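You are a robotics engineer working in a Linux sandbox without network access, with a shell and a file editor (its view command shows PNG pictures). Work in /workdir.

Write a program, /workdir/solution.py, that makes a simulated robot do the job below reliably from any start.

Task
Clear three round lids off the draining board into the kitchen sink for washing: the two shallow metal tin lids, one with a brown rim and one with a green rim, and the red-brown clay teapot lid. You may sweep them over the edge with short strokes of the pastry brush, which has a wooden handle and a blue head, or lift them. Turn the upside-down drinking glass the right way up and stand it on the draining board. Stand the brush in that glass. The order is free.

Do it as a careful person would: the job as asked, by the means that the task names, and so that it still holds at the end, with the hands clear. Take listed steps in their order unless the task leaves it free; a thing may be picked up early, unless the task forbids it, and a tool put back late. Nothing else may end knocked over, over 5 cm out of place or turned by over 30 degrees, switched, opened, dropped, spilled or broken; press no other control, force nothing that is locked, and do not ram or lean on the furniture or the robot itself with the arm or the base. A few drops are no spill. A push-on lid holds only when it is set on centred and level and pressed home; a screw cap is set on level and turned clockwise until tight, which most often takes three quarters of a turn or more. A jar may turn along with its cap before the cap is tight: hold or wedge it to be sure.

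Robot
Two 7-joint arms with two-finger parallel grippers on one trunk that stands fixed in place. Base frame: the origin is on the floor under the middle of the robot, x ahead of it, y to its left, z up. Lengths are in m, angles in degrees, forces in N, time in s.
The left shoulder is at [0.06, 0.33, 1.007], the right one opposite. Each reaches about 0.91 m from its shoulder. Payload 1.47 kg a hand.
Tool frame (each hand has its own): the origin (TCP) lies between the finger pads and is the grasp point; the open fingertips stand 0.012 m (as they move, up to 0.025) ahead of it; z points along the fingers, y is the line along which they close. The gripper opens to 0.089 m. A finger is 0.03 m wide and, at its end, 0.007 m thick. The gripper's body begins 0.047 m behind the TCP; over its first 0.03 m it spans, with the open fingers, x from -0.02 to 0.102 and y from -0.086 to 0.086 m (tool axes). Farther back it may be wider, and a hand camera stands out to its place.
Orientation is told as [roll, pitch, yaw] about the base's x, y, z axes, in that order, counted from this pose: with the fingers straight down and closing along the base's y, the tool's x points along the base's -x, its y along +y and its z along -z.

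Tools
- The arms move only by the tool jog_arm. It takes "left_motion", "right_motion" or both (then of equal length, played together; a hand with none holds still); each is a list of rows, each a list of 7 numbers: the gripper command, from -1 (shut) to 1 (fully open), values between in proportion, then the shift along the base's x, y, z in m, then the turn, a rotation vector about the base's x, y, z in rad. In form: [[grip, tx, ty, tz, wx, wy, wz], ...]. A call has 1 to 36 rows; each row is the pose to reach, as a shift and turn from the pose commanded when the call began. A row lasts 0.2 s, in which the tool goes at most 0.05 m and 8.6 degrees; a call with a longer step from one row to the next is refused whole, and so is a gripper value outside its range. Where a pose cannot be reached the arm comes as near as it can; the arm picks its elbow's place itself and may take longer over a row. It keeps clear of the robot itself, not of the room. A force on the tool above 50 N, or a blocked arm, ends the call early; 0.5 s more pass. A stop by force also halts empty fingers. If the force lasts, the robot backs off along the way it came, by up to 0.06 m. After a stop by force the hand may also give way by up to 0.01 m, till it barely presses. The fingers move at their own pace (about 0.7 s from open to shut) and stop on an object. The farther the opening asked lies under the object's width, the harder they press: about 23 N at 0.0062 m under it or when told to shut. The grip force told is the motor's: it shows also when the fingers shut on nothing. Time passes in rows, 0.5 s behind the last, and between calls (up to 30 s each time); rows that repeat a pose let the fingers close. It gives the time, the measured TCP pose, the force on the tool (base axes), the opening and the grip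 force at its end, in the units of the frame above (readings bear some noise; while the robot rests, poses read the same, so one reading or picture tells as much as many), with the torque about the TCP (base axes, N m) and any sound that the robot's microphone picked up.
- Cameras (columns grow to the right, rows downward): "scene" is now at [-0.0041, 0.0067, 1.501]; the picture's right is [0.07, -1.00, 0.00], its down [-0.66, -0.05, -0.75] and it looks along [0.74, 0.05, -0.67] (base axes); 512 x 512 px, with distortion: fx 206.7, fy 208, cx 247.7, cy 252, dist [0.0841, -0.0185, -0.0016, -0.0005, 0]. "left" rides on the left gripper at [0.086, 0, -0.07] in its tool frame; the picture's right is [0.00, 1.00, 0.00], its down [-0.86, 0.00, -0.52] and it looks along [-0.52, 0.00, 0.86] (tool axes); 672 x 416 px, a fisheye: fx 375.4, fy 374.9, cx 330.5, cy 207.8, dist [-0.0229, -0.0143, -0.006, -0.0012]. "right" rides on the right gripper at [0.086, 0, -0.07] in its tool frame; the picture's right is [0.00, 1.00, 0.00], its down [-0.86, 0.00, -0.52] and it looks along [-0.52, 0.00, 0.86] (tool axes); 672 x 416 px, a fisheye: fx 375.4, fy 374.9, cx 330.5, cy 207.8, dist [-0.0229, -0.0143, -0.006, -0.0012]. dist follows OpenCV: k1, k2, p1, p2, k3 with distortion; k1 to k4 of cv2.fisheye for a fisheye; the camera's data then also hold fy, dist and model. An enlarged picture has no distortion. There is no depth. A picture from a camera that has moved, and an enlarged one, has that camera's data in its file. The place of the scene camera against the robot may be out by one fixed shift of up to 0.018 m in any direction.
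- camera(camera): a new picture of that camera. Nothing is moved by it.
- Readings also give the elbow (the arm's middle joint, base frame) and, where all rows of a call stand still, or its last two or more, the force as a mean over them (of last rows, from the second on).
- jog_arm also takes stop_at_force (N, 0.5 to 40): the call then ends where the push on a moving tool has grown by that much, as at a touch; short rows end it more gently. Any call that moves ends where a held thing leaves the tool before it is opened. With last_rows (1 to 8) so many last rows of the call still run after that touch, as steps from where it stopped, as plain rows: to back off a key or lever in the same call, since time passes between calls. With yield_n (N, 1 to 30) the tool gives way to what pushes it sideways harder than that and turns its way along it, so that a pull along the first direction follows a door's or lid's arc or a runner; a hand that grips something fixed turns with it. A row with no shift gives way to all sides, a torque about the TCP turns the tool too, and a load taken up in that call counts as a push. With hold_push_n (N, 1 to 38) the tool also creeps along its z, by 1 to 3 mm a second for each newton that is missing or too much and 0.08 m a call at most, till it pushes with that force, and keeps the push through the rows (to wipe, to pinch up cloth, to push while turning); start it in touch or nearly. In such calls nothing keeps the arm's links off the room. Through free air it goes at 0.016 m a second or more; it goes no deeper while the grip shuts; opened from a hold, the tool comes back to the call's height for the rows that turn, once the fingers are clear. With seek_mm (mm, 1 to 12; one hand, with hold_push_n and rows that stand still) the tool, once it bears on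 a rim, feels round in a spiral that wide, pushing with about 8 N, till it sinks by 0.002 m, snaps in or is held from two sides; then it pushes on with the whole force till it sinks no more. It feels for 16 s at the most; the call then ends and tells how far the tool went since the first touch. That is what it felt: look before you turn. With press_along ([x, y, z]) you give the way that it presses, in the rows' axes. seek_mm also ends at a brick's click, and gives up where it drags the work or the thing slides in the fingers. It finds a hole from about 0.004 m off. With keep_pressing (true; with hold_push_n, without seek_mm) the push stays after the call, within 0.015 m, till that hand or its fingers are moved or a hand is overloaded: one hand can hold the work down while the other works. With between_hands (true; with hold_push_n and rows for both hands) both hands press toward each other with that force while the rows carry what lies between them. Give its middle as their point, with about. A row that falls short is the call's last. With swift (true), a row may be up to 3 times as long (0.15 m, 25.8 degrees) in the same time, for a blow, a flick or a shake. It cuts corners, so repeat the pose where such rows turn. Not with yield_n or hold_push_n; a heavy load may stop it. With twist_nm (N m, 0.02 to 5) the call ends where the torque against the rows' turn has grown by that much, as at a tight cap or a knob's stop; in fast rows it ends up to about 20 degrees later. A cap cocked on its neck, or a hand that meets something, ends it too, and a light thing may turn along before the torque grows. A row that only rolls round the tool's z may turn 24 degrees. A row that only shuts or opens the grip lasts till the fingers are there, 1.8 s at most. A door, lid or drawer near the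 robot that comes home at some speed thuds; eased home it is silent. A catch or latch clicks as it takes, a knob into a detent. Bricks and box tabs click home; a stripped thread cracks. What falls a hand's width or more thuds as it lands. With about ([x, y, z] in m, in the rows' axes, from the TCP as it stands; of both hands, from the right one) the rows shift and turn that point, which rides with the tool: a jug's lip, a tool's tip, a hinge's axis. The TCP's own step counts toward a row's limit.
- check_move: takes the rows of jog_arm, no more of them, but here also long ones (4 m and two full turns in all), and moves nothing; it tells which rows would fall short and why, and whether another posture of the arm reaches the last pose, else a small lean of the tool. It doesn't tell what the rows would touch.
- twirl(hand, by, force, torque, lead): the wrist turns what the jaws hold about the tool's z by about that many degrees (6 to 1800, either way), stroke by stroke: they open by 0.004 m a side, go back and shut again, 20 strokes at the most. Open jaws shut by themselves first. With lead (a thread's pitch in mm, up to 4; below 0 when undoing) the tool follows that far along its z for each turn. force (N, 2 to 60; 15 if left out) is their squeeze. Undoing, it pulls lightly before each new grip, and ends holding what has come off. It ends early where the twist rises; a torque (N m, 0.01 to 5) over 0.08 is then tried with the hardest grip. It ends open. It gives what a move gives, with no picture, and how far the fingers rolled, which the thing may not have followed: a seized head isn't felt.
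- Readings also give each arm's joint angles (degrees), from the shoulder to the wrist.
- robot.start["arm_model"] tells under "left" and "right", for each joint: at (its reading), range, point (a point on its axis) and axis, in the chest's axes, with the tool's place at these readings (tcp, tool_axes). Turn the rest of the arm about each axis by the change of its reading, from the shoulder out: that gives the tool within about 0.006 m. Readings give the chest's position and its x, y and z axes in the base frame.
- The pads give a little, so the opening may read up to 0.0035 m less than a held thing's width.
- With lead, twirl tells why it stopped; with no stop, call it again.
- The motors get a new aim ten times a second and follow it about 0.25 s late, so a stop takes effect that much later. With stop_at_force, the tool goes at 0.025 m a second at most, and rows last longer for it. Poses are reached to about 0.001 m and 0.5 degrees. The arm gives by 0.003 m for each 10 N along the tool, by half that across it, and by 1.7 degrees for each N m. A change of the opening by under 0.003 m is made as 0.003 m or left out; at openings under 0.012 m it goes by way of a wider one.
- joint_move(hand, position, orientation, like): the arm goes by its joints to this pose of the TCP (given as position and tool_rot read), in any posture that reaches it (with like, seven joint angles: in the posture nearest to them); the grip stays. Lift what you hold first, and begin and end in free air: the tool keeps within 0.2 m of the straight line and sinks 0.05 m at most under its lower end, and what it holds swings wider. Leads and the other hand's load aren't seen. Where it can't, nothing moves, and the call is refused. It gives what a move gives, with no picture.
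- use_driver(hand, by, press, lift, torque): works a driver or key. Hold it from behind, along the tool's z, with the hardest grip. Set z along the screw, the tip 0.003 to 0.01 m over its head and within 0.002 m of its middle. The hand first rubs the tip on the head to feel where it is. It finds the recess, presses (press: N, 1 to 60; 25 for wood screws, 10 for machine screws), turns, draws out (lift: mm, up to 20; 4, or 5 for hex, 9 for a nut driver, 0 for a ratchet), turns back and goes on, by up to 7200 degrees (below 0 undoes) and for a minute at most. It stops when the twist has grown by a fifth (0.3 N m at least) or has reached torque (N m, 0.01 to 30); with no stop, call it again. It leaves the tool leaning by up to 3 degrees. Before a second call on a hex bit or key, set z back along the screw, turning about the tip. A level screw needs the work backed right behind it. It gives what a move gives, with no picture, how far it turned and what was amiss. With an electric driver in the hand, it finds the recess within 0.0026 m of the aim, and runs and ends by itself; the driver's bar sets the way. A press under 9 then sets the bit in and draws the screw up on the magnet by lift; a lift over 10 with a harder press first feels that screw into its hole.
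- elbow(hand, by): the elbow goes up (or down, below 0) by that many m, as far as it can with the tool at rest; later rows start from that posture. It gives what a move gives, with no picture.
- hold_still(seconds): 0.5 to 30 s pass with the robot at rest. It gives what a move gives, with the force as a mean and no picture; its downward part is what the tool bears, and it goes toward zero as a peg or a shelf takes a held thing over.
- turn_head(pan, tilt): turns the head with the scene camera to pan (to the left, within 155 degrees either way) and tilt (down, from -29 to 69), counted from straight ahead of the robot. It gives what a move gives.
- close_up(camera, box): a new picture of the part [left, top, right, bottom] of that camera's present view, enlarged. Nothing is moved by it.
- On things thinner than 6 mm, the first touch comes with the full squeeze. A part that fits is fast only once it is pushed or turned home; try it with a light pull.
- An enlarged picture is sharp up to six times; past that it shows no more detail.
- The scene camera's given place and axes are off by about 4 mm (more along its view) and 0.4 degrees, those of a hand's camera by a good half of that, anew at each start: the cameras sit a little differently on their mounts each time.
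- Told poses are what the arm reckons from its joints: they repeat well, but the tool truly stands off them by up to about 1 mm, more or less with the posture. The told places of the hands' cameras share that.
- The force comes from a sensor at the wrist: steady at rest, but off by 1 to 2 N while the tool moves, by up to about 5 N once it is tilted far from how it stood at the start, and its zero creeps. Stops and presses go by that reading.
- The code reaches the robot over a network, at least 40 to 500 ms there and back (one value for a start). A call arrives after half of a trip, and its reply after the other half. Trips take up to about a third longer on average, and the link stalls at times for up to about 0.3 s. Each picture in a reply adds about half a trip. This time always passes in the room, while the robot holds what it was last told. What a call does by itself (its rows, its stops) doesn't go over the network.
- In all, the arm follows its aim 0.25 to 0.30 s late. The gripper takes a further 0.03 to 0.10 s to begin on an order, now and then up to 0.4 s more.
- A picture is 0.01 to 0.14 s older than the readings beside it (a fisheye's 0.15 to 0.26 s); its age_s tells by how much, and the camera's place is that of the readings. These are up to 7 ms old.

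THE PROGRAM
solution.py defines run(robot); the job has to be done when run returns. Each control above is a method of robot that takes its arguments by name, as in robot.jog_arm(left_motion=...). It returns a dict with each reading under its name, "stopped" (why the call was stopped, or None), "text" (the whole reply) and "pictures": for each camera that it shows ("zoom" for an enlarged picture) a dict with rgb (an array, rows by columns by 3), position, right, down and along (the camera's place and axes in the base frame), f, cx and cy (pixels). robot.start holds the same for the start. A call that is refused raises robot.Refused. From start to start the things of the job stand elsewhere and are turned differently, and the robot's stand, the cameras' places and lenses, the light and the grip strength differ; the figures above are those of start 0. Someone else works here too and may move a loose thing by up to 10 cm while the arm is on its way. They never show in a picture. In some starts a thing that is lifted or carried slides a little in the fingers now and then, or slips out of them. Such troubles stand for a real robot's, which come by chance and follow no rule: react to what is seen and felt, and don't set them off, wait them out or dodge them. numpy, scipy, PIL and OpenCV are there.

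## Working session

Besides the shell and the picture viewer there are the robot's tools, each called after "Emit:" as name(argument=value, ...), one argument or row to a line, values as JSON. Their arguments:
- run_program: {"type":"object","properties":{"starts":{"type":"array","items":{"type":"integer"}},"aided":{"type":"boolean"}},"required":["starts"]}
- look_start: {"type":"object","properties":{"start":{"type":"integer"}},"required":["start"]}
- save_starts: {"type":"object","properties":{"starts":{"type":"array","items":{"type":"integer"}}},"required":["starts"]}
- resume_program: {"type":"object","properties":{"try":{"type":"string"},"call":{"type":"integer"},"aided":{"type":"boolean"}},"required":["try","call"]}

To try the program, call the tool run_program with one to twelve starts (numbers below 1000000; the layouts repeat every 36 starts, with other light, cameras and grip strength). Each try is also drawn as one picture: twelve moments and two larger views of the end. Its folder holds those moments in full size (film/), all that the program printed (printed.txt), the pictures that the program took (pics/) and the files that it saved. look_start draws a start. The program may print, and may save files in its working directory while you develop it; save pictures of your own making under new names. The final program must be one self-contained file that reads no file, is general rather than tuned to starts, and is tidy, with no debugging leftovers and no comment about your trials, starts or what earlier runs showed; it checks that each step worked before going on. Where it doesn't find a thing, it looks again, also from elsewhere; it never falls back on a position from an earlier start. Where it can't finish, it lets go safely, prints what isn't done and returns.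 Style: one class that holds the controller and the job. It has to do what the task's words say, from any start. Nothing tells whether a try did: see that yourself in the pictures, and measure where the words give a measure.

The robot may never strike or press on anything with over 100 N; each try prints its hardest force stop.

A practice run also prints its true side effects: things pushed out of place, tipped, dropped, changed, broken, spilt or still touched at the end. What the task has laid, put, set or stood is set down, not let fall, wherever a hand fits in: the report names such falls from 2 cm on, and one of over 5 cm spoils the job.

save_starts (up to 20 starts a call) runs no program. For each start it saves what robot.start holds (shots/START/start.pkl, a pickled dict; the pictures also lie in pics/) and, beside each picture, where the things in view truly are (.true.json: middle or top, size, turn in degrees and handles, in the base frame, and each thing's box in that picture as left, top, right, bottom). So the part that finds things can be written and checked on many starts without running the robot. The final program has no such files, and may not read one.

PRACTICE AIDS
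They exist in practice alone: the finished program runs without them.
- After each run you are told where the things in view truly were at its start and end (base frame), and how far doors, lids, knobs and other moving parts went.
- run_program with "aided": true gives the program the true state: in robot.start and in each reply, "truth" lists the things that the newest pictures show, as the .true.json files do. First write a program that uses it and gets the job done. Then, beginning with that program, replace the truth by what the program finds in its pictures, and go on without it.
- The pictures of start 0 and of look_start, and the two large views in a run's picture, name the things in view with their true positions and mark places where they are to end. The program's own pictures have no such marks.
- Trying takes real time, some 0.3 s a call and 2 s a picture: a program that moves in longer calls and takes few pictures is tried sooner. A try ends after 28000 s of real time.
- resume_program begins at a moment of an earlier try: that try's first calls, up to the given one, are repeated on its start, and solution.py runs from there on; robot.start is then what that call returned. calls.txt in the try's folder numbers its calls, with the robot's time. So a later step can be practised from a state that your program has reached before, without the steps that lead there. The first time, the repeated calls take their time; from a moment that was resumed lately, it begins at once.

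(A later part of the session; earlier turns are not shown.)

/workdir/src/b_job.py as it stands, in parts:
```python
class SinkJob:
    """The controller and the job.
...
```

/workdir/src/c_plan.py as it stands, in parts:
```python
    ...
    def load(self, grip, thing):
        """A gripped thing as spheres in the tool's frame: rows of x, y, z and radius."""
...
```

```bash
cd /workdir && cat src/c_plan.py
```

```text
    # ---------------------------------------------------------------- planning

    def plan_lid(self, lid):
        """Choose (hand, grip, way, whether it ends in the sink) for a lid."""
        grips = self.tin_grips if lid["kind"] == "tin" else self.teapot_grips
        sink = [self.corner + (0.205, -0.272 + side, -SINK_DEPTH) for side in (-0.115, 0, 0.115, -0.19, 0.19)]
        board = [self.corner + (x, y, 0) for y in (0.09, 0.14, 0.2) for x in (0.1, 0.15, 0.2)]
        options = [("right", grip, sink, True) for grip in grips("right", lid) if grip["lean"] <= 20]
        options += sorted(((hand, grip, board, False) for hand in HANDS for grip in grips(hand, lid)),
                          key=lambda option: option[1]["cost"])
        for hand, grip, spots, into_sink in options:
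            joints = self.reach(hand, grip, lid)
            if joints is None:
                continue
            for spot, swing in itertools.product(self.free(spots, lid, TIN_RADIUS + 0.012), (0, 45, -45, 90, -90)):
                change = swing + self.bearing(hand, spot) - self.bearing(hand, lid["at"])
                way = self.way_to(hand, joints, grip, lid, spot, turn(UP, change))
                if way:
                    return hand, grip, way, into_sink
        raise RuntimeError(f"there is no free way to take the {NAMES[lid['kind']]}")

    def tin_grips(self, hand, lid):
        """Pinches of the lid's wall, the best first."""
        grips = []
        for offset, side, lean in itertools.product(range(-135, 136, 15), (1, -1), (0, 12, 20, 32)):
            axes = pointing(self.bearing(hand, lid["at"]) + offset, lean)
            tips = lid["at"] + side * (TIN_RADIUS - 0.004) * axes[:, 1]
            grips.append(self.top_grip(lid, tips + TIN_FLOOR * UP, axes, lean, abs(offset) / 15 + lean, 0.001))
        return sorted(grips, key=lambda grip: grip["cost"])

    def teapot_grips(self, hand, lid):
        """Grips on the knob, the best first."""
        grips = []
        for offset, lean in itertools.product(range(-90, 91, 15), (0, 10, 20, 30, 40, 50)):
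            axes = pointing(self.bearing(hand, lid["at"]) + offset, lean)
            tips = lid["at"] + (TEAPOT_DOME - 0.003 - lean * 0.00004) * UP
            grips.append(self.top_grip(lid, tips, axes, lean, abs(offset) / 10 + lean, 0.003))
        return sorted(grips, key=lambda grip: grip["cost"])

    def top_grip(self, thing, tips, axes, lean, cost, ease):
        """The grip from above whose fingertips come down to the height of this point."""
        corner = 0.015 * np.sin(np.radians(abs(lean)))
        pose = tips + corner * UP - tip_length(OPENING[thing["kind"]]) * axes[:, 2], axes
        return {"pose": pose, "view": shifted(pose, 0.065 * UP), "lean": lean, "cost": cost, "ease": ease}

    def plan_glass(self, glass):
        """Choose the left hand's grip on two facets near the base, and its way to the hand-over."""
        axis = glass["axis"]
        if axis[2] < -0.5:
            base, depth = glass["at"] + GLASS_HEIGHT * UP, 0.026
            bearing = self.bearing("left", base)
            sides = sorted(((glass["facet"] + 90 + 36 * k - bearing + 180) % 360 - 180 for k in range(GLASS_FACETS)), key=abs)
            options = [(heading(bearing + side), slant) for slant in (50, 60, 40) for side in sides[:4]]
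        else:
            base, depth = glass["at"] + GLASS_BASE * UP - GLASS_HEIGHT / 2 * axis, 0.03
            options = [(-UP, slant) for slant in (75, 60, 50, 90)]
        mouthward = turn(AHEAD, -15) @ -LEFT
        offered = frame(mouthward, turn(mouthward, 15) @ -UP)
        offered_base = self.corner + (0.125, 0.15, 0.115) - GLASS_HEIGHT / 2 * mouthward
        for toward, slant in options:
            tool = turn(LEFT, slant)
            pose = base + depth * axis, frame(axis, toward) @ tool
            grip = {"pose": pose, "view": shifted(pose, -0.075 * pose[1][:, 2] + 0.03 * UP),
                    "tool_in_glass": (depth * UP, tool)}
            joints = self.reach("left", grip, glass)
            if joints is None:
                continue
            end = offered_base + depth * mouthward, offered @ tool
            way = [shifted(pose, 0.04 * UP), (end[0] + (0.04, 0.02, 0.01), pose[1])]
            for turning in self.turnings(way[-1], end):
                if self.trace("left", joints, way + turning, 0.07, self.load(grip, glass), glass) is not None:
                    return "left", grip, way + turning, True
        raise RuntimeError("there is no free way to take the glass")

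    @staticmethod
    def mouth_grip():
        """The right tool's pose in the glass's frame, whose z runs from the base to the mouth."""
        return (GLASS_HEIGHT - 0.016) * UP, pointing(0, 25)

    def glass_spot(self):
        """A place in the front middle of the board, with room around it."""
        spots = [self.corner + (x, y, 0) for y in (0.13, 0.11, 0.09, 0.15) for x in (0.135, 0.11, 0.16)]
        return max(spots, key=lambda spot: min(self.gap(spot, self.things), 0.17))

    def plan_brush(self, brush, glass):
        """Choose (hand, grip, way, whether it ends over the glass) for the brush."""
        def grip_at(back, lean, camera_side):
            axes = pointing(azimuth(brush["axis"]), lean) @ turn(UP, camera_side)
            return self.top_grip(brush, brush["at"] - back * brush["axis"], axes, lean, 0, 0.001)

        for lean in (0, 15, 28):
            grip = grip_at(0.055, lean, 180)
            joints = self.reach("left", grip, brush)
            way = joints is not None and self.way_to_glass(joints, grip, brush, glass)
            if way:
                return "left", grip, way, True
        spots = [self.corner + (x, BOARD_WIDTH - y, 0) for y in (0.1, 0.07, 0.15, 0.2) for x in (0.135, 0.17)]
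        for lean, back, side, hand in itertools.product((0, -15, 15, -30, 30, -42, 42), (0.03, 0.055, 0.0), (180, 0), HANDS):
            grip = grip_at(back, lean, side)
            joints = self.reach(hand, grip, brush)
            if joints is None:
                continue
            for bearing, spot in itertools.product((180, 150, 210, 90, 0, 270), spots):
                laid = {"kind": "brush", "at": spot, "axis": heading(bearing)}
                if all(self.gap(part[:3], self.others(brush)) > 0.07 for part in self.posts(laid)):
                    way = self.way_to(hand, joints, grip, brush, spot, turn(UP, bearing - azimuth(brush["axis"])))
                    if way:
                        return hand, grip, way, False
        raise RuntimeError("there is no free way to take the brush")

    def way_to_glass(self, joints, grip, brush, glass):
        """The way that hangs the brush head down beside the glass and brings it over the mouth."""
        position, axes = grip["pose"]
        load = self.load(grip, brush)
        tip = axes.T @ (brush["at"] + BRUSH_LENGTH / 2 * brush["axis"] - position)
        for bearing in (-70, -90, -50, -25, 0, 25):
            hanging = frame(-UP, heading(bearing)) @ frame(brush["axis"], -UP).T @ axes
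            over = glass["at"] + (GLASS_HEIGHT + 0.025) * UP - hanging @ tip, hanging
            beside = shifted(over, 0.1 * LEFT + 0.03 * AHEAD - 0.04 * UP)
            way = [shifted(grip["pose"], 0.05 * UP), shifted(grip["pose"], 0.12 * UP)]
            for turning in self.turnings(way[-1], beside):
                whole = way + turning + [shifted(over, 0.04 * LEFT), over]
                end = self.trace("left", joints, whole, 0.02, load, brush)
                if end is not None and self.trace("left", end, [shifted(over, -0.11 * UP)], 0.02, None, glass) is not None:
                    return whole
        return None

    def way_to(self, hand, joints, grip, thing, spot, change):
        """The way that carries a thing, turned by a change, to just above a spot."""
        position, axes = grip["pose"]
        down = spot + change @ (position - thing["at"]), change @ axes
        for height in (0.05, 0.13):
            lifted = shifted(grip["pose"], height * UP)
            over = shifted(down, (thing["at"][2] + height - spot[2]) * UP)
            for turning in self.turnings(lifted, over):
                way = [lifted] + turning + [shifted(down, 0.025 * UP)]
                if self.trace(hand, joints, way + [shifted(down, 0.002 * UP)], 0.03, self.load(grip, thing), thing) is not None:
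                    return way
        return None

    def reach(self, hand, grip, thing):
        """The joints at a grip, if the hand gets there freely. The way there is kept in the grip."""
        shoulder = self.arms[hand]["points"][0]
        if np.linalg.norm(grip["view"][0] - 0.247 * grip["view"][1][:, 2] - shoulder) > 0.712:
            return None
        opening = OPENING[thing["kind"]]
        start = self.pose(hand)
        high = shifted(grip["view"], 0.09 * UP - 0.05 * heading(self.bearing(hand, thing["at"])))
        for first, last in (([], []), ([], [high]), ([shifted(start, 0.07 * UP)], [high])):
            for turning in self.turnings((first or [start])[0], (last + [grip["view"]])[0]):
                way = first + turning + [grip["view"]] * len(last)
                joints = self.trace(hand, self.joints(hand), way, opening)
                if joints is not None:
                    grip["approach"] = way
                    return self.trace(hand, joints, [grip["pose"]], opening, None, thing)
        return None

    @staticmethod
    def turnings(start, end):
        """The direct way between two poses and, for a wide turn, the way round the other side."""
        yield [end]
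        spin = turn_vector(start[1], end[1])
        if np.linalg.norm(spin) > 1.5:
            spin *= 1 - 2 * np.pi / np.linalg.norm(spin)
            yield [((start[0] + end[0]) / 2, cv2.Rodrigues(spin / 2)[0] @ start[1]), end]

    def bearing(self, hand, point):
        return azimuth(point - self.arms[hand]["points"][0])

    def others(self, thing):
        return [other for other in self.things + self.in_sink if other is not thing]

    def free(self, spots, thing, radius):
        return [spot for spot in spots if self.gap(spot, self.others(thing)) > radius]

    def gap(self, point, things):
        """The level distance from a point to the nearest of these things on its own surface."""
        posts = [post for thing in things for post in self.posts(thing) if abs(post[2] - point[2]) < 0.1]
        return min((np.hypot(*(post[:2] - point[:2])) - post[3] for post in posts), default=np.inf)

    @staticmethod
    def posts(thing):
        """A thing as upright cylinders: rows of x, y, z of the foot, radius and height."""
        at, kind = thing["at"], thing["kind"]
        if kind == "brush":
            return np.array([[*(at + s * thing["axis"]), 0.02 if s > 0.04 else 0.011, BRUSH_HEIGHT]
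                             for s in np.linspace(-0.094, 0.086, 11)])
        if kind == "glass" and abs(thing["axis"][2]) < 0.5:
            return np.array([[*(at + s * thing["axis"]), 0.045, 0.08] for s in (-0.025, 0, 0.025)])
        size = {"tin": (TIN_RADIUS, TIN_HEIGHT), "teapot": (TEAPOT_RADIUS, TEAPOT_HEIGHT), "glass": (GLASS_MOUTH, GLASS_HEIGHT)}
        return np.array([[*at, *size[kind]]])

    def load(self, grip, thing):
        """A gripped thing as spheres in the tool's frame: rows of x, y, z and radius."""
        spheres = []
        for x, y, z, radius, height in self.posts(thing):
            small = min(radius, height / 2)
            for level, k in itertools.product((small, height - small), range(8 if radius - small > 0.01 else 1)):
                centre = np.array([x, y, z + level]) + (radius - small) * (radius - small > 0.01) * heading(45 * k)
                spheres.append([*(grip["pose"][1].T @ (centre - grip["pose"][0])), small])
        return np.array(spheres)

    @staticmethod
    def load_position(grip, thing, pose):
        """Where a gripped thing comes to rest when it is lowered from the end of its way."""
        return pose[0] + pose[1] @ grip["pose"][1].T @ (thing["at"] - grip["pose"][0]) - 0.025 * UP

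    def build_room(self):
        """The furniture as boxes, each a lower and an upper corner."""
        back = SINK_LEDGE + SINK_LENGTH
        self.room = self.corner + np.array([
            [(0, 0, -1), (1, BOARD_WIDTH, 0)],  # draining board
            [(0, -1, -1), (SINK_LEDGE, 0, 0)],  # the sink's front
            [(0, -1, -1), (1, 0, -SINK_DEPTH)],  # its floor
            [(0, -1, -1), (1, -SINK_WIDTH, 0.02)],  # its far side
            [(back, -1, -1), (1, 0, 0)],  # its back
            [(BOARD_DEPTH - 0.003, -1, -1), (1, 1, 0.11)],  # splashback
            [(back - 0.01, -1, 0.26), (1, 1, 1)],  # wall rack
            [(0.29, -0.5, 0.2), (1, -0.17, 1)],  # tap
            [(-0.04, BOARD_WIDTH + 0.05, -1), (1, 1, 0.035)],  # frying pan
            [(0, BOARD_WIDTH + 0.3, -1), (1, 1.5, 0.2)],  # kettle and cooker
        ])

    def trace(self, hand, joints, way, opening, load=None, ignored=None):
        """Follow a way with the arm's model; give the last joints, or None if it can't go there freely."""
        posts = [self.posts(thing) for thing in self.others(ignored)]
        posts = np.vstack(posts) if posts else np.array([[0, 0, -1.0, 0, 0]])
        spheres, margins = self.hand_spheres(opening, load)
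        start = self.forward(hand, joints)[:2]
        for end in way:
            count = max(np.linalg.norm(end[0] - start[0]) / 0.03, np.linalg.norm(turn_vector(start[1], end[1])) / 0.25)
            for pose in between(start, end, np.linspace(0, 1, int(count) + 2)[1:]):
                joints = self.inverse(hand, pose, joints)
                if joints is None or not self.is_clear(hand, joints, spheres, margins, posts):
                    return None
            start = end
        return joints

    @staticmethod
    def hand_spheres(opening, load):
        """The hand and its load as spheres in the tool's frame, and the room that each needs."""
        tip, half = tip_length(opening), opening / 2
        close = [(x, side * (half + 0.0035), tip - 0.004, 0.004) for side in (-1, 1) for x in (-0.011, 0, 0.011)]
        close += [(0, side * (half + 0.004), tip - 0.024, 0.012) for side in (-1, 1)]
        close += [] if load is None else list(load)
        body = [(0, side * y, z, radius) for side in (-1, 1) for y, z, radius in (
            (half + 0.012, tip - 0.05, 0.016), (0.043 + 0.35 * opening, tip - 0.07, 0.016), (0.03, -0.075, 0.032))]
        body += [(0, 0, z, 0.052) for z in (-0.11, -0.16, -0.21, -0.25)]
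        body += [(0.09, 0, -0.078, 0.025), (0.055, 0, -0.095, 0.025), (-0.052, 0, -0.09, 0.028)]
        return np.array(close + body), np.array([-0.003] * len(close) + [0.006] * len(body))

    def is_clear(self, hand, joints, spheres, margins, posts):
        position, axes, points, joint_axes = self.forward(hand, joints)
        forearm = [points[4] + share * (points[3] - points[4]) + side * joint_axes[5]
                   for share in (0, 0.2, 0.4, 0.6, 0.8, 1) for side in (0, 0.07 * (share < 0.5))]
        centres = np.vstack([position + spheres[:, :3] @ axes.T, forearm])
        radii = np.concatenate([spheres[:, 3], np.full(len(forearm), 0.055)])
        margins = np.concatenate([margins, np.full(len(forearm), 0.012)])
        outside = np.maximum(self.room[:, 0] - centres[:, None], centres[:, None] - self.room[:, 1])
        to_room = np.linalg.norm(np.maximum(outside, 0), axis=2).min(1) - radii
        beside = np.linalg.norm(centres[:, None, :2] - posts[:, :2], axis=2) - posts[:, 3]
        above = centres[:, 2:] - posts[:, 2] - posts[:, 4]
        to_things = np.hypot(np.maximum(beside, 0), np.maximum(above, 0)).min(1) - radii
        return bool(np.all(to_room > margins) and np.all(to_things > np.maximum(margins, 0.004)))

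    # ---------------------------------------------------------------- the arms' model

    def arm_model(self, hand):
        model, chest = self.robot.start["arm_model"][hand], np.array(self.robot.start["chest position"])
        return {"at": np.radians(model["at"]), "limits": np.radians(np.array(model["range"]) + (6, -6)).T,
                "points": model["point"] + chest, "axes": np.array([unit(axis) for axis in model["axis"]]),
                "tcp": model["tcp"] + chest, "tool": np.array(model["tool_axes"]).T}

    def forward(self, hand, joints):
        """The tool's position and axes, and each joint's point and axis, at these joints (rad)."""
        arm = self.arms[hand]
        rotation, shift, points, axes = np.eye(3), np.zeros(3), np.empty((7, 3)), np.empty((7, 3))
        for k in range(7):
            points[k], axes[k] = rotation @ arm["points"][k] + shift, rotation @ arm["axes"][k]
            rotation = rotation @ cv2.Rodrigues(arm["axes"][k] * (joints[k] - arm["at"][k]))[0]
            shift = points[k] - rotation @ arm["points"][k]
        return rotation @ arm["tcp"] + shift, rotation @ arm["tool"], points, axes

    def inverse(self, hand, pose, joints, steps=12):
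        """The joints near the given ones that reach a pose with the elbow still bent, or None."""
        for _ in range(steps):
            position, axes, points, joint_axes = self.forward(hand, joints)
            error = np.concatenate([pose[0] - position, 0.25 * cv2.Rodrigues(pose[1] @ axes.T)[0].ravel()])
            if np.linalg.norm(error) < 0.001:
                return joints if np.linalg.norm(points[4] - points[0]) < 0.636 else None
            jacobian = np.vstack([np.cross(joint_axes, position - points).T, 0.25 * joint_axes.T])
            change = jacobian.T @ np.linalg.solve(jacobian @ jacobian.T + 1e-4 * np.eye(6), error)
            joints = np.clip(joints + change / max(1, np.abs(change).max() / 0.4), *self.arms[hand]["limits"])
        return None
```

```bash
cd /workdir && cat src/d_move.py src/e_truth.py src/y_trace.py src/z_run.py; cat dev/cam.py dev/mont.py dev/offplan.py
```

```text
    # ---------------------------------------------------------------- moving

    def pose(self, hand):
        turned = Rotation.from_euler("xyz", self.readings[f"{hand}_tool_rot"], degrees=True).as_matrix()
        return np.array(self.readings[f"{hand}_position"]), turned @ FINGERS_DOWN

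    def joints(self, hand):
        return np.radians(self.readings[f"{hand}_joint angles"])

    def jog(self, hand, start, poses, **options):
        """Play poses as rows, counted from a start pose. Tell why the call stopped, if it did."""
        grip = 2 * self.opening[hand] / FULL_OPENING - 1
        rows = [[grip, *map(float, position - start[0]), *map(float, turn_vector(start[1], axes))]
                for position, axes in poses]
        self.readings.update(self.robot.jog_arm(**{f"{hand}_motion": rows}, **options))
        return self.readings["stopped"]

    def move(self, hand, end, step, spin, eased, **options):
        """Go straight to a pose, by at most a step and a spin a row. Tell why it stopped, if it did."""
        start = self.pose(hand)
        rows = max(np.linalg.norm(end[0] - start[0]) / step, np.degrees(np.linalg.norm(turn_vector(start[1], end[1]))) / spin)
        shares = np.linspace(0, 1, int(rows * (1.5 if eased else 1)) + 2)
        poses = between(start, end, shares ** 2 * (3 - 2 * shares) if eased else shares)
        for first in range(0, len(poses) - 1, 36):
            stopped = self.jog(hand, poses[first], poses[first + 1:first + 37], **options)
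            if stopped:
                return stopped
        return None

    def glide(self, hand, end, step=0.045, spin=8):
        """Go to a pose through free air."""
        stopped = self.move(hand, end, step, spin, True)
        position, axes = self.pose(hand)
        if stopped or np.linalg.norm(end[0] - position) > 0.008 or np.linalg.norm(turn_vector(axes, end[1])) > 0.08:
            raise RuntimeError(f"the {hand} hand did not get there ({stopped or 'out of reach'})")

    def feel(self, hand, end, force, step=0.002):
        """Go slowly toward a pose until something is touched. Tell how far short it ended, or 0."""
        stopped = self.move(hand, end, step, 2, False, stop_at_force=force)
        if self.held[hand]:
            self.check_hold(hand)
        return max(np.linalg.norm(end[0] - self.pose(hand)[0]), 1e-6) if stopped else 0

    def back_off(self, hand, distance):
        pose = self.pose(hand)
        self.glide(hand, shifted(pose, -distance * pose[1][:, 2]), step=0.02)

    def set_opening(self, hand, opening):
        if opening != self.opening[hand]:
            self.opening[hand] = opening
            pose = self.pose(hand)
            self.jog(hand, pose, [pose, pose])

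    def close_on(self, hand, kind):
        self.set_opening(hand, 0.0)
        self.held[hand] = kind
        self.check_hold(hand)

    def release(self, hand, opening):
        self.held[hand] = None
        self.set_opening(hand, opening)

    def check_hold(self, hand):
        kind = self.held[hand]
        low, high = HELD_WIDTH[kind]
        if not low < self.readings[f"{hand}_gripper_width"] < high:
            raise RuntimeError(f"the {hand} hand does not hold the {NAMES[kind]}")

    @staticmethod
    def park_pose(hand):
        return PARK[hand], pointing(0, 10)

    def park(self, hand):
        """Rise and go back to the side of the board."""
        position, axes = self.pose(hand)
        if np.linalg.norm(position - PARK[hand]) < 0.01:
            return
        rise = max(0, self.corner[2] + 0.1 - position[2])
        if rise:
            self.move(hand, (position + rise * UP, axes), 0.04, 8, True)
            position = self.pose(hand)[0]
        inward = heading(self.bearing(hand, position))
        self.move(hand, (position + max(0, self.corner[2] + 0.2 - position[2]) * UP - 0.05 * inward, axes), 0.04, 8, True)
        self.reset_posture(hand)

    def reset_posture(self, hand):
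        """Swing to the parking pose with the elbow up and the wrist in the middle of its range."""
        position, axes = self.park_pose(hand)
        joints = self.inverse(hand, (position, axes), np.radians([-20, -20, 0, 110, 0, 80, -20]), steps=40)
        angles = Rotation.from_matrix(axes @ FINGERS_DOWN).as_euler("xyz", degrees=True)
        self.readings.update(self.robot.joint_move(
            hand=hand, position=position.tolist(), orientation=angles.tolist(), like=np.degrees(joints).tolist()))

    # ---------------------------------------------------------------- seeing (truth)
    LOG = []
    def look(self, camera, tag=""):
        import json
        if camera == "scene":
            reply = self.robot.close_up(camera="scene", box=[180, 175, 330, 325])
            view = reply["pictures"]["zoom"]
        else:
            reply = self.robot.camera(camera=camera)
            view = reply["pictures"][camera]
        view["truth"] = reply["truth"]
        self.LOG.append({"camera": camera, "tag": tag, "truth": reply["truth"], "stance": self.glass_stance,
                         "readings": {k: v for k, v in self.readings.items() if k.startswith(("left_", "right_", "time"))}})
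        json.dump(self.LOG, open("log.json", "w"))
        return view

    def true_things(self, view):
        out = []
        for t in view["truth"]:
            kind = {"coffee bean tin lid": "tin", "ground coffee tin lid": "tin", "teapot lid": "teapot", "pastry brush": "brush", "drinking glass": "glass"}.get(t["name"])
            if not kind: continue
            z = 0.852 if t["centre"][2] > 0.8 else 0.683
            th = {"kind": kind, "at": np.array([*t["centre"][:2], z])}
            if kind == "brush":
                if t["tilt"] > 30: continue
                th["axis"] = heading(t["yaw"])
            if kind == "glass":
                th["axis"] = -UP if t["tilt"] > 170 else UP
                th["facet"] = t["yaw"]
                if 10 < t["tilt"] < 170:
                    print("LYING", t); raise SystemExit
            out.append(th)
        return out

    def measure_board(self):
        t = [t for t in self.robot.start["truth"] if t["name"] == "kitchen sink"][0]
        self.corner = np.array([0.517, t["centre"][1] + 0.27, 0.852]); self.build_room()

    def survey(self):
        all_ = self.true_things(self.look("scene", "survey"))
        self.things = [t for t in all_ if t["at"][2] > 0.8]
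        if self.glass_stance is None:
            self.glass_stance = "inverted" if self.seen("glass")[0]["axis"][2] < 0 else "upright"

    def find(self, kind, view, near, radius):
        c = [t for t in self.true_things(view) if t["kind"] == kind and np.linalg.norm(t["at"] - near) < radius]
        return min(c, key=lambda t: np.linalg.norm(t["at"] - near), default=None)

    def aim_brush(self, hand, glass, tip):
        spot = glass["at"]
        self.look("scene", "aim")
        self.set_opening("right", FULL_OPENING)
        self.glide("right", (spot + (-0.03, -0.2, 0.14), pointing(80, 88)))
        v = self.look("right", "aim")
        print([t for t in v["truth"] if t["name"] in ("pastry brush", "drinking glass")], self.pose(hand)[0] + self.pose(hand)[1] @ tip)
        return self.find("glass", v, spot, 0.13), tip


def _wrap():
    import time
    np.set_printoptions(precision=4, suppress=True, linewidth=170)
    jog = SinkJob.jog
    def traced(self, hand, start, poses, **o):
        r = jog(self, hand, start, poses, **o); s = self.readings
        extra = [x for x in s["text"].split("\n") if x.split(":")[0] not in s and not x.startswith("stopped")]
        print(f"  {s['time_s']:6.1f} {hand[0]} n{len(poses)} {s[hand+'_position']} {s[hand+'_tool_rot']} F{s[hand+'_wrist_force']} w{s[hand+'_gripper_width']} q{[round(v) for v in s[hand+'_joint angles']]}", (r or "")[:110].replace("the force on the tool changed by as much as was asked; the commanded pose now lies on the row's line, as far", "TOUCH"), extra or "", s.get("sound") or "")
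        return r
    SinkJob.jog = traced
    for name in ("plan_lid", "plan_glass", "plan_brush"):
        def mk(f, name=name):
            def g(self, thing, *a):
                t = time.time(); r = f(self, thing, *a)
                print(name, thing["kind"], thing["at"], r[0], "lean", r[1].get("lean"), "final", r[3], "napp", len(r[1]["approach"]), "nway", len(r[2]), "%.1fs" % (time.time() - t)); return r
            return g
        setattr(SinkJob, name, mk(getattr(SinkJob, name)))
_wrap()


def run(robot):
    SinkJob(robot).run()
import numpy as np, cv2, json
from PIL import Image
def load(path):
    c=json.load(open(path.replace('.png','.json')));c['rgb']=np.array(Image.open(path).convert('RGB'));return c
class View:
    def __init__(s,p):
        s.rgb=p['rgb'];s.o=np.array(p['position'],float);s.A=np.array([p['right'],p['down'],p['along']],float)
        s.f=np.array([p['f'],p.get('fy',p['f'])]);s.c=np.array([p['cx'],p['cy']]);s.model=p.get('model');s.k=np.array(p.get('dist',[]),float)
    def project(s,P):
        q=(np.asarray(P,float)-s.o)@s.A.T
        if s.model=='fisheye':
            r=np.hypot(q[...,0],q[...,1])+1e-12;t=np.arctan2(r,q[...,2]);k=s.k
            u=q[...,:2]*(t*(1+t*t*(k[0]+t*t*(k[1]+t*t*(k[2]+t*t*k[3]))))/r)[...,None]
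        else:
            u=q[...,:2]/q[...,2:]
            if s.model=='radial':
                k1,k2,p1,p2,k3=s.k;x,y=u[...,0],u[...,1];r=x*x+y*y;g=1+r*(k1+r*(k2+r*k3))
                u=np.stack([x*g+2*p1*x*y+p2*(r+2*x*x),y*g+p1*(r+2*y*y)+2*p2*x*y],-1)
        return u*s.f+s.c
    def ray(s,px):
        u=((np.asarray(px,float)-s.c)/s.f).reshape(-1,1,2)
        if s.model=='fisheye': u=cv2.fisheye.undistortPoints(u,np.eye(3),s.k)
        elif s.model=='radial': u=cv2.undistortPoints(u,np.eye(3),s.k)
        d=np.c_[u.reshape(-1,2),np.ones(len(u))]@s.A
        return (d/np.linalg.norm(d,axis=1)[:,None]).reshape(np.shape(px)[:-1]+(3,))
    def hit(s,px,z):
        d=s.ray(px);return s.o+d*((z-s.o[2])/d[...,2])[...,None]
    def ortho(s,x0,x1,y0,y1,z,res=0.001):
        xs=np.arange(x1,x0,-res);ys=np.arange(y1,y0,-res)
        P=np.stack(np.broadcast_arrays(xs[:,None],ys[None,:],z),-1);u=s.project(P).astype(np.float32)
        return cv2.remap(s.rgb,u[...,0],u[...,1],cv2.INTER_LINEAR)
def grid(im,x0,x1,y0,y1,res,step=0.05):
    im=im.copy()
    for x in np.arange(np.ceil(x0/step)*step,x1,step):
        r=int(round((x1-x)/res));im[r:r+1,::6]=(0,255,255);cv2.putText(im,f'{x:.2f}',(2,r-2),0,0.35,(255,255,0))
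    for y in np.arange(np.ceil(y0/step)*step,y1,step):
        c=int(round((y1-y)/res));im[::6,c:c+1]=(0,255,255);cv2.putText(im,f'{y:.2f}',(c+2,10),0,0.35,(255,255,0))
    return im
import sys
from PIL import Image, ImageDraw
def mont(files,out,cols=2,scale=1.0):
    ims=[Image.open(f).convert('RGB') for f in files]
    ims=[m.resize((int(m.width*scale),int(m.height*scale)),Image.LANCZOS) for m in ims]
    W=max(m.width for m in ims);H=max(m.height for m in ims)
    o=Image.new('RGB',(W*cols,H*((len(ims)+cols-1)//cols)))
    for i,m in enumerate(ims):
        ImageDraw.Draw(m).text((3,3),'/'.join(files[i].split('/')[-3:]),fill=(255,255,0))
        o.paste(m,((i%cols)*W,(i//cols)*H))
    o.save(out)
if __name__=='__main__':
    mont(sys.argv[3:],'/workdir/tmp/m.png',int(sys.argv[1]),float(sys.argv[2]))
import sys,json,pickle,time,types;sys.path.insert(0,'/workdir')
import numpy as np
import solution as S
from scipy.spatial.transform import Rotation
KIND={"coffee bean tin lid": "tin", "ground coffee tin lid": "tin", "teapot lid": "teapot", "pastry brush": "brush", "drinking glass": "glass"}
def job(s):
    r=types.SimpleNamespace(start=pickle.load(open(f'/workdir/shots/{s}/start.pkl','rb')));j=S.SinkJob(r)
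    T={t['name']:t for c in ('scene','left','right') for t in json.load(open(f'/workdir/shots/{s}/pics/000_{c}.true.json'))['things']}
    j.corner=np.array([0.517,T['kitchen sink']['centre'][1]+.27,.852]);j.build_room()
    for h in S.HANDS:
        p,R=j.park_pose(h);q=j.inverse(h,(p,R),np.radians([-20,-20,0,110,0,80,-20]),steps=40)
        j.readings.update({h+'_position':p,h+'_tool_rot':Rotation.from_matrix(R@S.FINGERS_DOWN).as_euler('xyz',degrees=True),h+'_joint angles':np.degrees(q)})
    for n,k in KIND.items():
        t=T[n];th={'kind':k,'at':np.array([*t['centre'][:2],.852])}
        if k=='brush': th['axis']=S.heading(t['yaw'])
        if k=='glass': th['axis']=-S.UP;th['facet']=t['yaw']
        j.things.append(th)
    return j
def play(j):
    for _ in range(12):
        lids=sorted(j.seen('tin','teapot'),key=lambda l:l['at'][0]+l['at'][1])
        if not lids:break
        l=lids[0];h,g,w,f=j.plan_lid(l);l['at']=j.load_position(g,l,w[-1])
        if f: j.things=[t for t in j.things if t is not l];j.in_sink.append(l)
    gl=j.seen('glass')[0];j.plan_glass(gl);j.things=[t for t in j.things if t is not gl];gl.update(at=j.glass_spot(),axis=S.UP);j.things.append(gl)
    b=j.seen('brush')[0]
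    for _ in range(4):
        h,g,w,f=j.plan_brush(b,gl)
        if f:return
        b['axis']=w[-1][1]@g['pose'][1].T@b['axis'];b['at']=j.load_position(g,b,w[-1])
    print('BRUSH LOOP')
if __name__=='__main__':
    for s in map(int,sys.argv[1:]):
        print('== start',s)
        try: play(job(s))
        except RuntimeError as e: print('FAIL',e)
```

```bash
cd /workdir && ls runs && ls runs/007_start0/pics | head -50 && python3 -c "
import json
for s in (0,3,5):
    L=json.load(open(f'runs/007_start{s}/log.json'))
    print(s,[(e['camera'],e['tag']) for e in L])
print(json.dumps(L[0]['truth'],indent=0)[:1800].replace('\n',' '))
"; cat runs/007_start0/pics/$(ls runs/007_start0/pics | grep zoom.json | head -1)
```

```text
003_start0
004_start0
005_start2
006_start2
007_start0
007_start3
007_start5
000_left.json
000_left.png
000_right.json
000_right.png
000_scene.json
000_scene.png
005_zoom.json
005_zoom.png
009_right.json
009_right.png
023_right.json
023_right.png
028_zoom.json
028_zoom.png
031_right.json
031_right.png
045_right.json
045_right.png
050_zoom.json
050_zoom.png
054_right.json
054_right.png
069_right.json
069_right.png
073_zoom.json
073_zoom.png
076_left.json
076_left.png
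099_right.json
099_right.png
107_zoom.json
107_zoom.png
111_left.json
111_left.png
122_zoom.json
122_zoom.png
125_right.json
125_right.png
129_zoom.json
129_zoom.png
138_zoom.json
138_zoom.png
0 [('scene', 'survey'), ('right', 'tin'), ('right', ''), ('scene', 'survey'), ('right', 'tin'), ('right', ''), ('scene', 'survey'), ('right', 'teapot'), ('right', ''), ('scene', 'survey'), ('left', 'glass'), ('right', 'held glass'), ('scene', 'survey'), ('left', 'brush'), ('scene', 'aim'), ('right', 'aim'), ('scene', 'leaning'), ('scene', 'survey')]
3 [('scene', 'survey'), ('right', 'tin'), ('right', ''), ('scene', 'survey'), ('left', 'teapot'), ('scene', 'survey'), ('right', 'teapot'), ('right', ''), ('scene', 'survey'), ('left', 'tin'), ('scene', 'survey'), ('right', 'tin'), ('right', ''), ('scene', 'survey'), ('left', 'glass'), ('right', 'held glass'), ('scene', 'survey'), ('left', 'brush'), ('scene', 'survey'), ('left', 'brush'), ('scene', 'aim'), ('right', 'aim'), ('scene', 'leaning'), ('scene', 'survey')]
5 [('scene', 'survey'), ('right', 'tin'), ('right', ''), ('scene', 'survey'), ('left', 'teapot'), ('scene', 'survey'), ('right', 'teapot'), ('right', ''), ('scene', 'survey'), ('right', 'tin'), ('right', ''), ('scene', 'survey'), ('left', 'glass'), ('right', 'held glass'), ('scene', 'survey'), ('left', 'brush'), ('scene', 'aim'), ('right', 'aim'), ('scene', 'leaning'), ('scene', 'survey')]
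[ { "name": "coffee bean tin lid", "centre": [ 0.588, 0.049, 0.858 ], "size": [ 0.085, 0.085, 0.012 ], "yaw": -161.0, "tilt": 0, "foot_top_z": [ 0.852, 0.864 ] }, { "name": "kitchen sink", "centre": [ 0.775, -0.27, 0.746 ], "size": [ 0.544, 0.374, 0.199 ], "yaw": -90.0, "tilt": 0, "foot_top_z": [ 0.646, 0.845 ] }, { "name": "ground coffee tin lid", "centre": [ 0.623, 0.223, 0.858 ], "size": [ 0.085, 0.085, 0.012 ], "yaw": 47.0, "tilt": 0, "foot_top_z": [ 0.852, 0.864 ] }, { "name": "teapot lid", "centre": [ 0.759, 0.059, 0.867 ], "size": [ 0.078, 0.078, 0.03 ], "yaw": -13.0, "tilt": 0, "foot_top_z": [ 0.852, 0.882 ] }, { "name": "drinking glass", "centre": [ 0.83, 0.255, 0.902 ], "size": [ 0.082, 0.078, 0.1 ], "yaw": -90.0, "tilt": 180, "foot_top_z": [ 0.852, 0.952 ] }, { "name": "draining board", "top": [ 0.66, 0.13, 0.852 ], "size": [ 0.2, 0.2 ], "yaw": -90.0 }, { "name": "pastry brush", "centre": [ 0.605, 0.331, 0.857 ], "size": [ 0.206, 0.036, 0.011 ], "yaw": 6.0, "tilt": 0, "foot_top_z": [ 0.851, 0.863 ], "handles": [ [ 0.567, 0.327, 0.857 ] ] }, { "name": "microwave door", "centre": [ 0.631, -0.822, 1.046 ], "handles": [ [ 0.593, -0.964, 1.046 ] ], "moves": "turns", "axis": [ 0.0, 0.0, -1.0 ], "pivot": [ 0.628, -0.636, 0.924 ], "now": 0.0, "shut_open": [ 0.0, 95.0 ] }, { "name": "gas stove knob", "centre": [ 0.59, 0.512, 0.736 ], "handles": [ [ 0.584, 0.512, 0.736 ] ], "moves": "turns", "axis": [ 1.0, 0.0, 0.0 ], "pivot": [ 0.6, 0.512, 0.736 ], "now": 0.0, "shut_open": [ 0.0, 150.0 ] } ]
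{"position": [-0.005, 0.0136, 1.5006], "right": [0.1392, -0.9903, 0.0], "down": [-0.6614, -0.093, -0.7443], "along": [0.737, 0.1036, -0.6679], "f": 713.1, "cx": 231.3, "cy": 262.1, "age_s": 0.046}
```

```bash
cd /workdir && P=runs/007_start0/pics; python3 dev/mont.py 3 1 $P/005_zoom.png $P/073_zoom.png $P/107_zoom.png $P/122_zoom.png $P/129_zoom.png $P/138_zoom.png; cp tmp/m.png tmp/m1.png; python3 dev/mont.py 3 0.8 $P/009_right.png $P/023_right.png $P/031_right.png $P/054_right.png $P/069_right.png $P/076_left.png $P/099_right.png $P/111_left.png $P/125_right.png; cp tmp/m.png tmp/m2.png
```

```text
(no output)
```

View /workdir/tmp/m1.png

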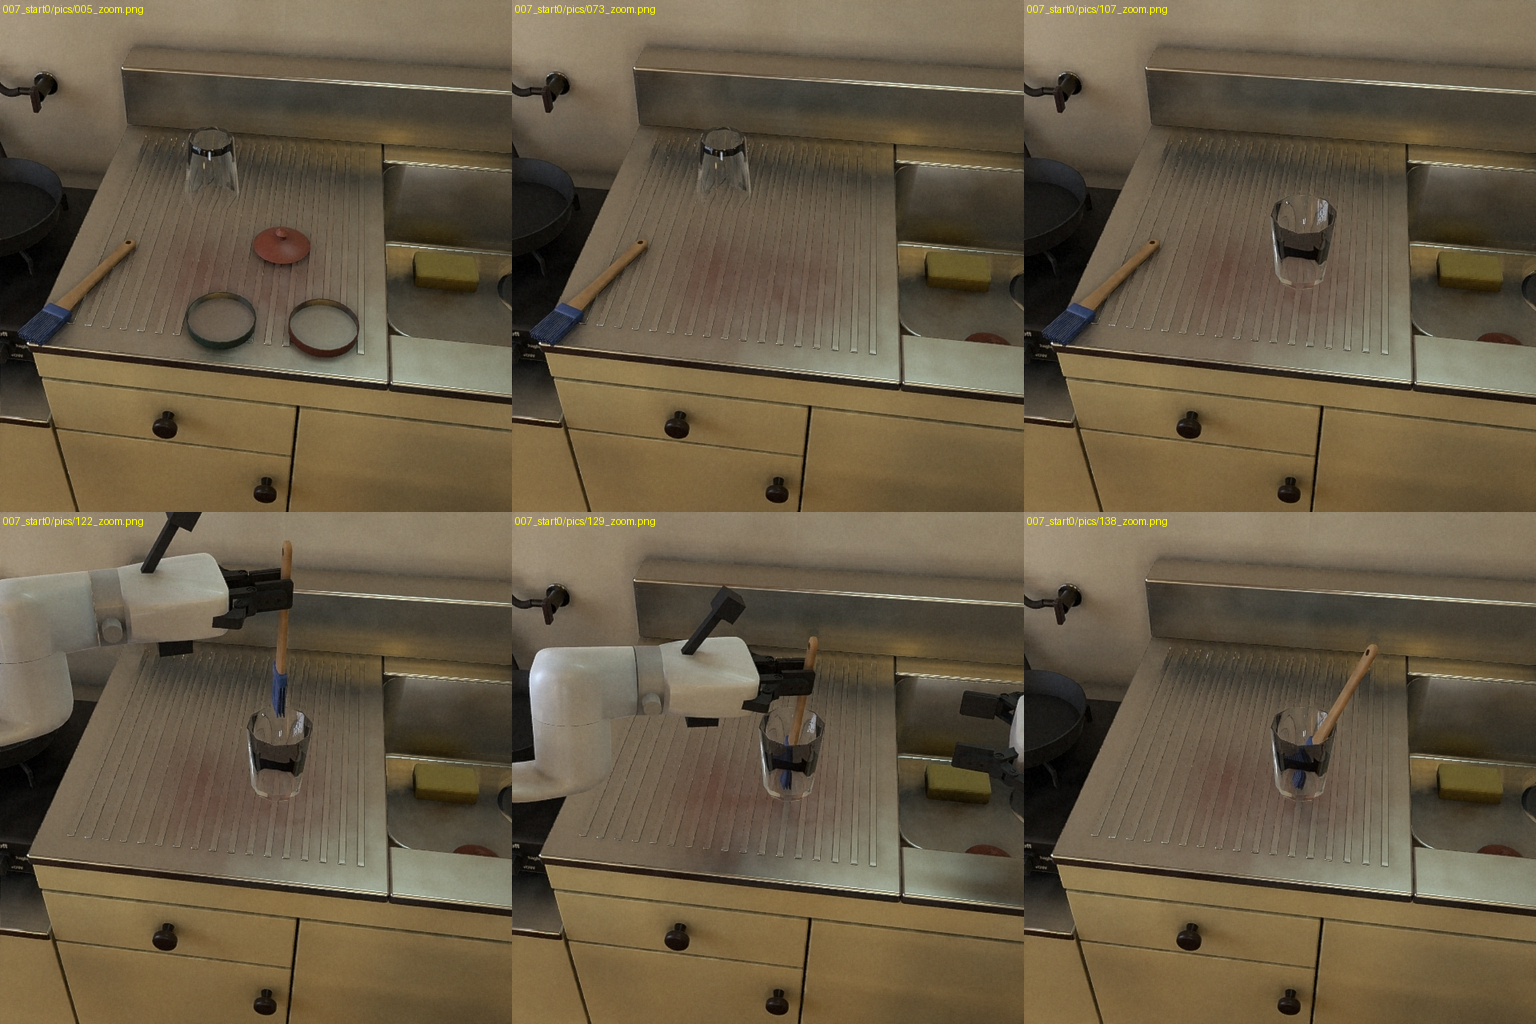

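View /workdir/tmp/m2.png

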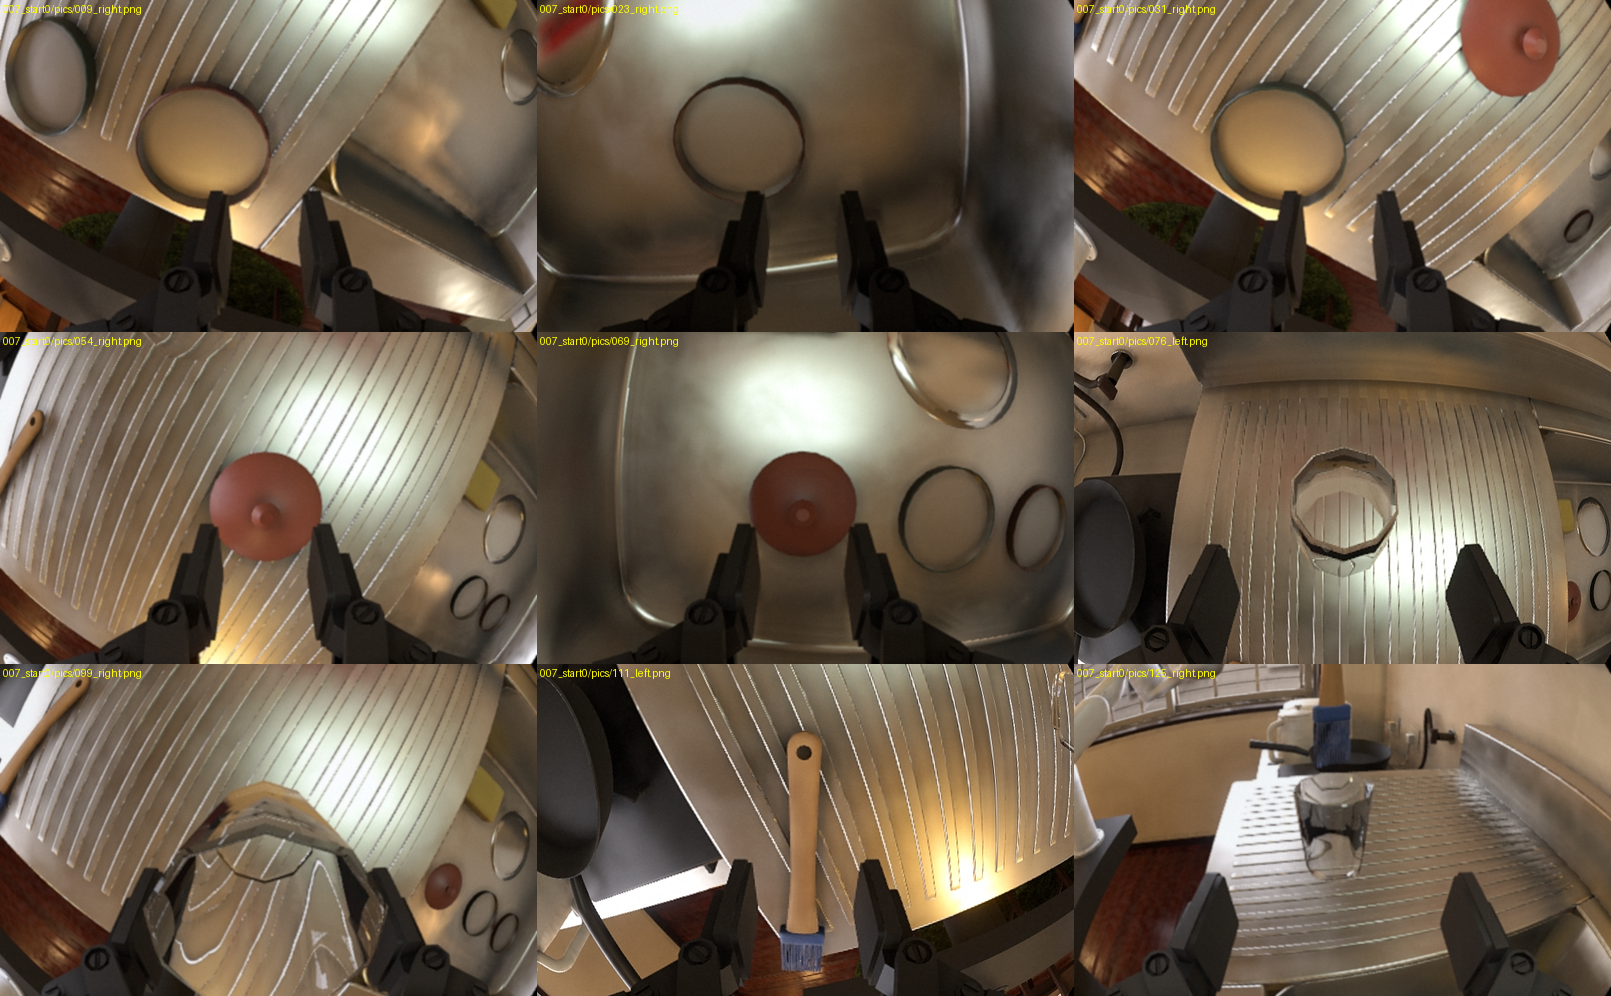

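```bash
cd /workdir && cat > src/y_trace.py <<'EOF'


def _wrap():
    import time, builtins
    np.set_printoptions(precision=4, suppress=True, linewidth=170)
    out = open("trace.txt", "a")
    def log(*a):
        builtins.print(*a, file=out); out.flush()
    def both(*a):
        builtins.print(*a); log(*a)
    globals()["log"] = log; globals()["print"] = both
    jog = SinkJob.jog
    def traced(self, hand, start, poses, **o):
        r = jog(self, hand, start, poses, **o); s = self.readings
        extra = [x for x in s["text"].split("\n") if x.split(":")[0] not in s and not x.startswith("stopped")]
        log(f"  {s['time_s']:6.1f} {hand[0]} n{len(poses)} {s[hand+'_position']} {s[hand+'_tool_rot']} F{s[hand+'_wrist_force']} T{s[hand+'_ft_torque']} w{s[hand+'_gripper_width']} q{[round(v) for v in s[hand+'_joint angles']]}", (r or "")[:150].replace("the force on the tool changed by as much as was asked; the commanded pose now lies on the row's line, as far", "TOUCH"), extra or "", s.get("sound") or "")
        return r
    SinkJob.jog = traced
    for name in ("plan_lid", "plan_glass", "plan_brush"):
        def mk(f, name=name):
            def g(self, thing, *a):
                t = time.time(); r = f(self, thing, *a)
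                log(name, thing["kind"], thing["at"], r[0], "lean", r[1].get("lean"), "final", r[3], "napp", len(r[1]["approach"]), "nway", len(r[2]), "%.1fs" % (time.time() - t)); return r
            return g
        setattr(SinkJob, name, mk(getattr(SinkJob, name)))
_wrap()
EOF
sed -i 's/        print(\[t for t in v/        log([t for t in v/' src/e_truth.py
cat > build.sh <<'EOF'
#!/bin/sh
cd /workdir
case "$1" in
 truth) cat src/a_head.py src/b_job.py src/c_plan.py src/d_move.py src/e_truth.py src/y_trace.py src/z_run.py > solution.py;;
 dev) cat src/a_head.py src/b_job.py src/c_plan.py src/d_move.py src/e_see.py src/x_log.py src/y_trace.py src/z_run.py > solution.py;;
 final) cat src/a_head.py src/b_job.py src/c_plan.py src/d_move.py src/e_see.py src/z_run.py > solution.py;;
esac
EOF
chmod +x build.sh; ./build.sh truth; python3 -c "import ast;ast.parse(open('solution.py').read())"
```

```text
(no output)
```

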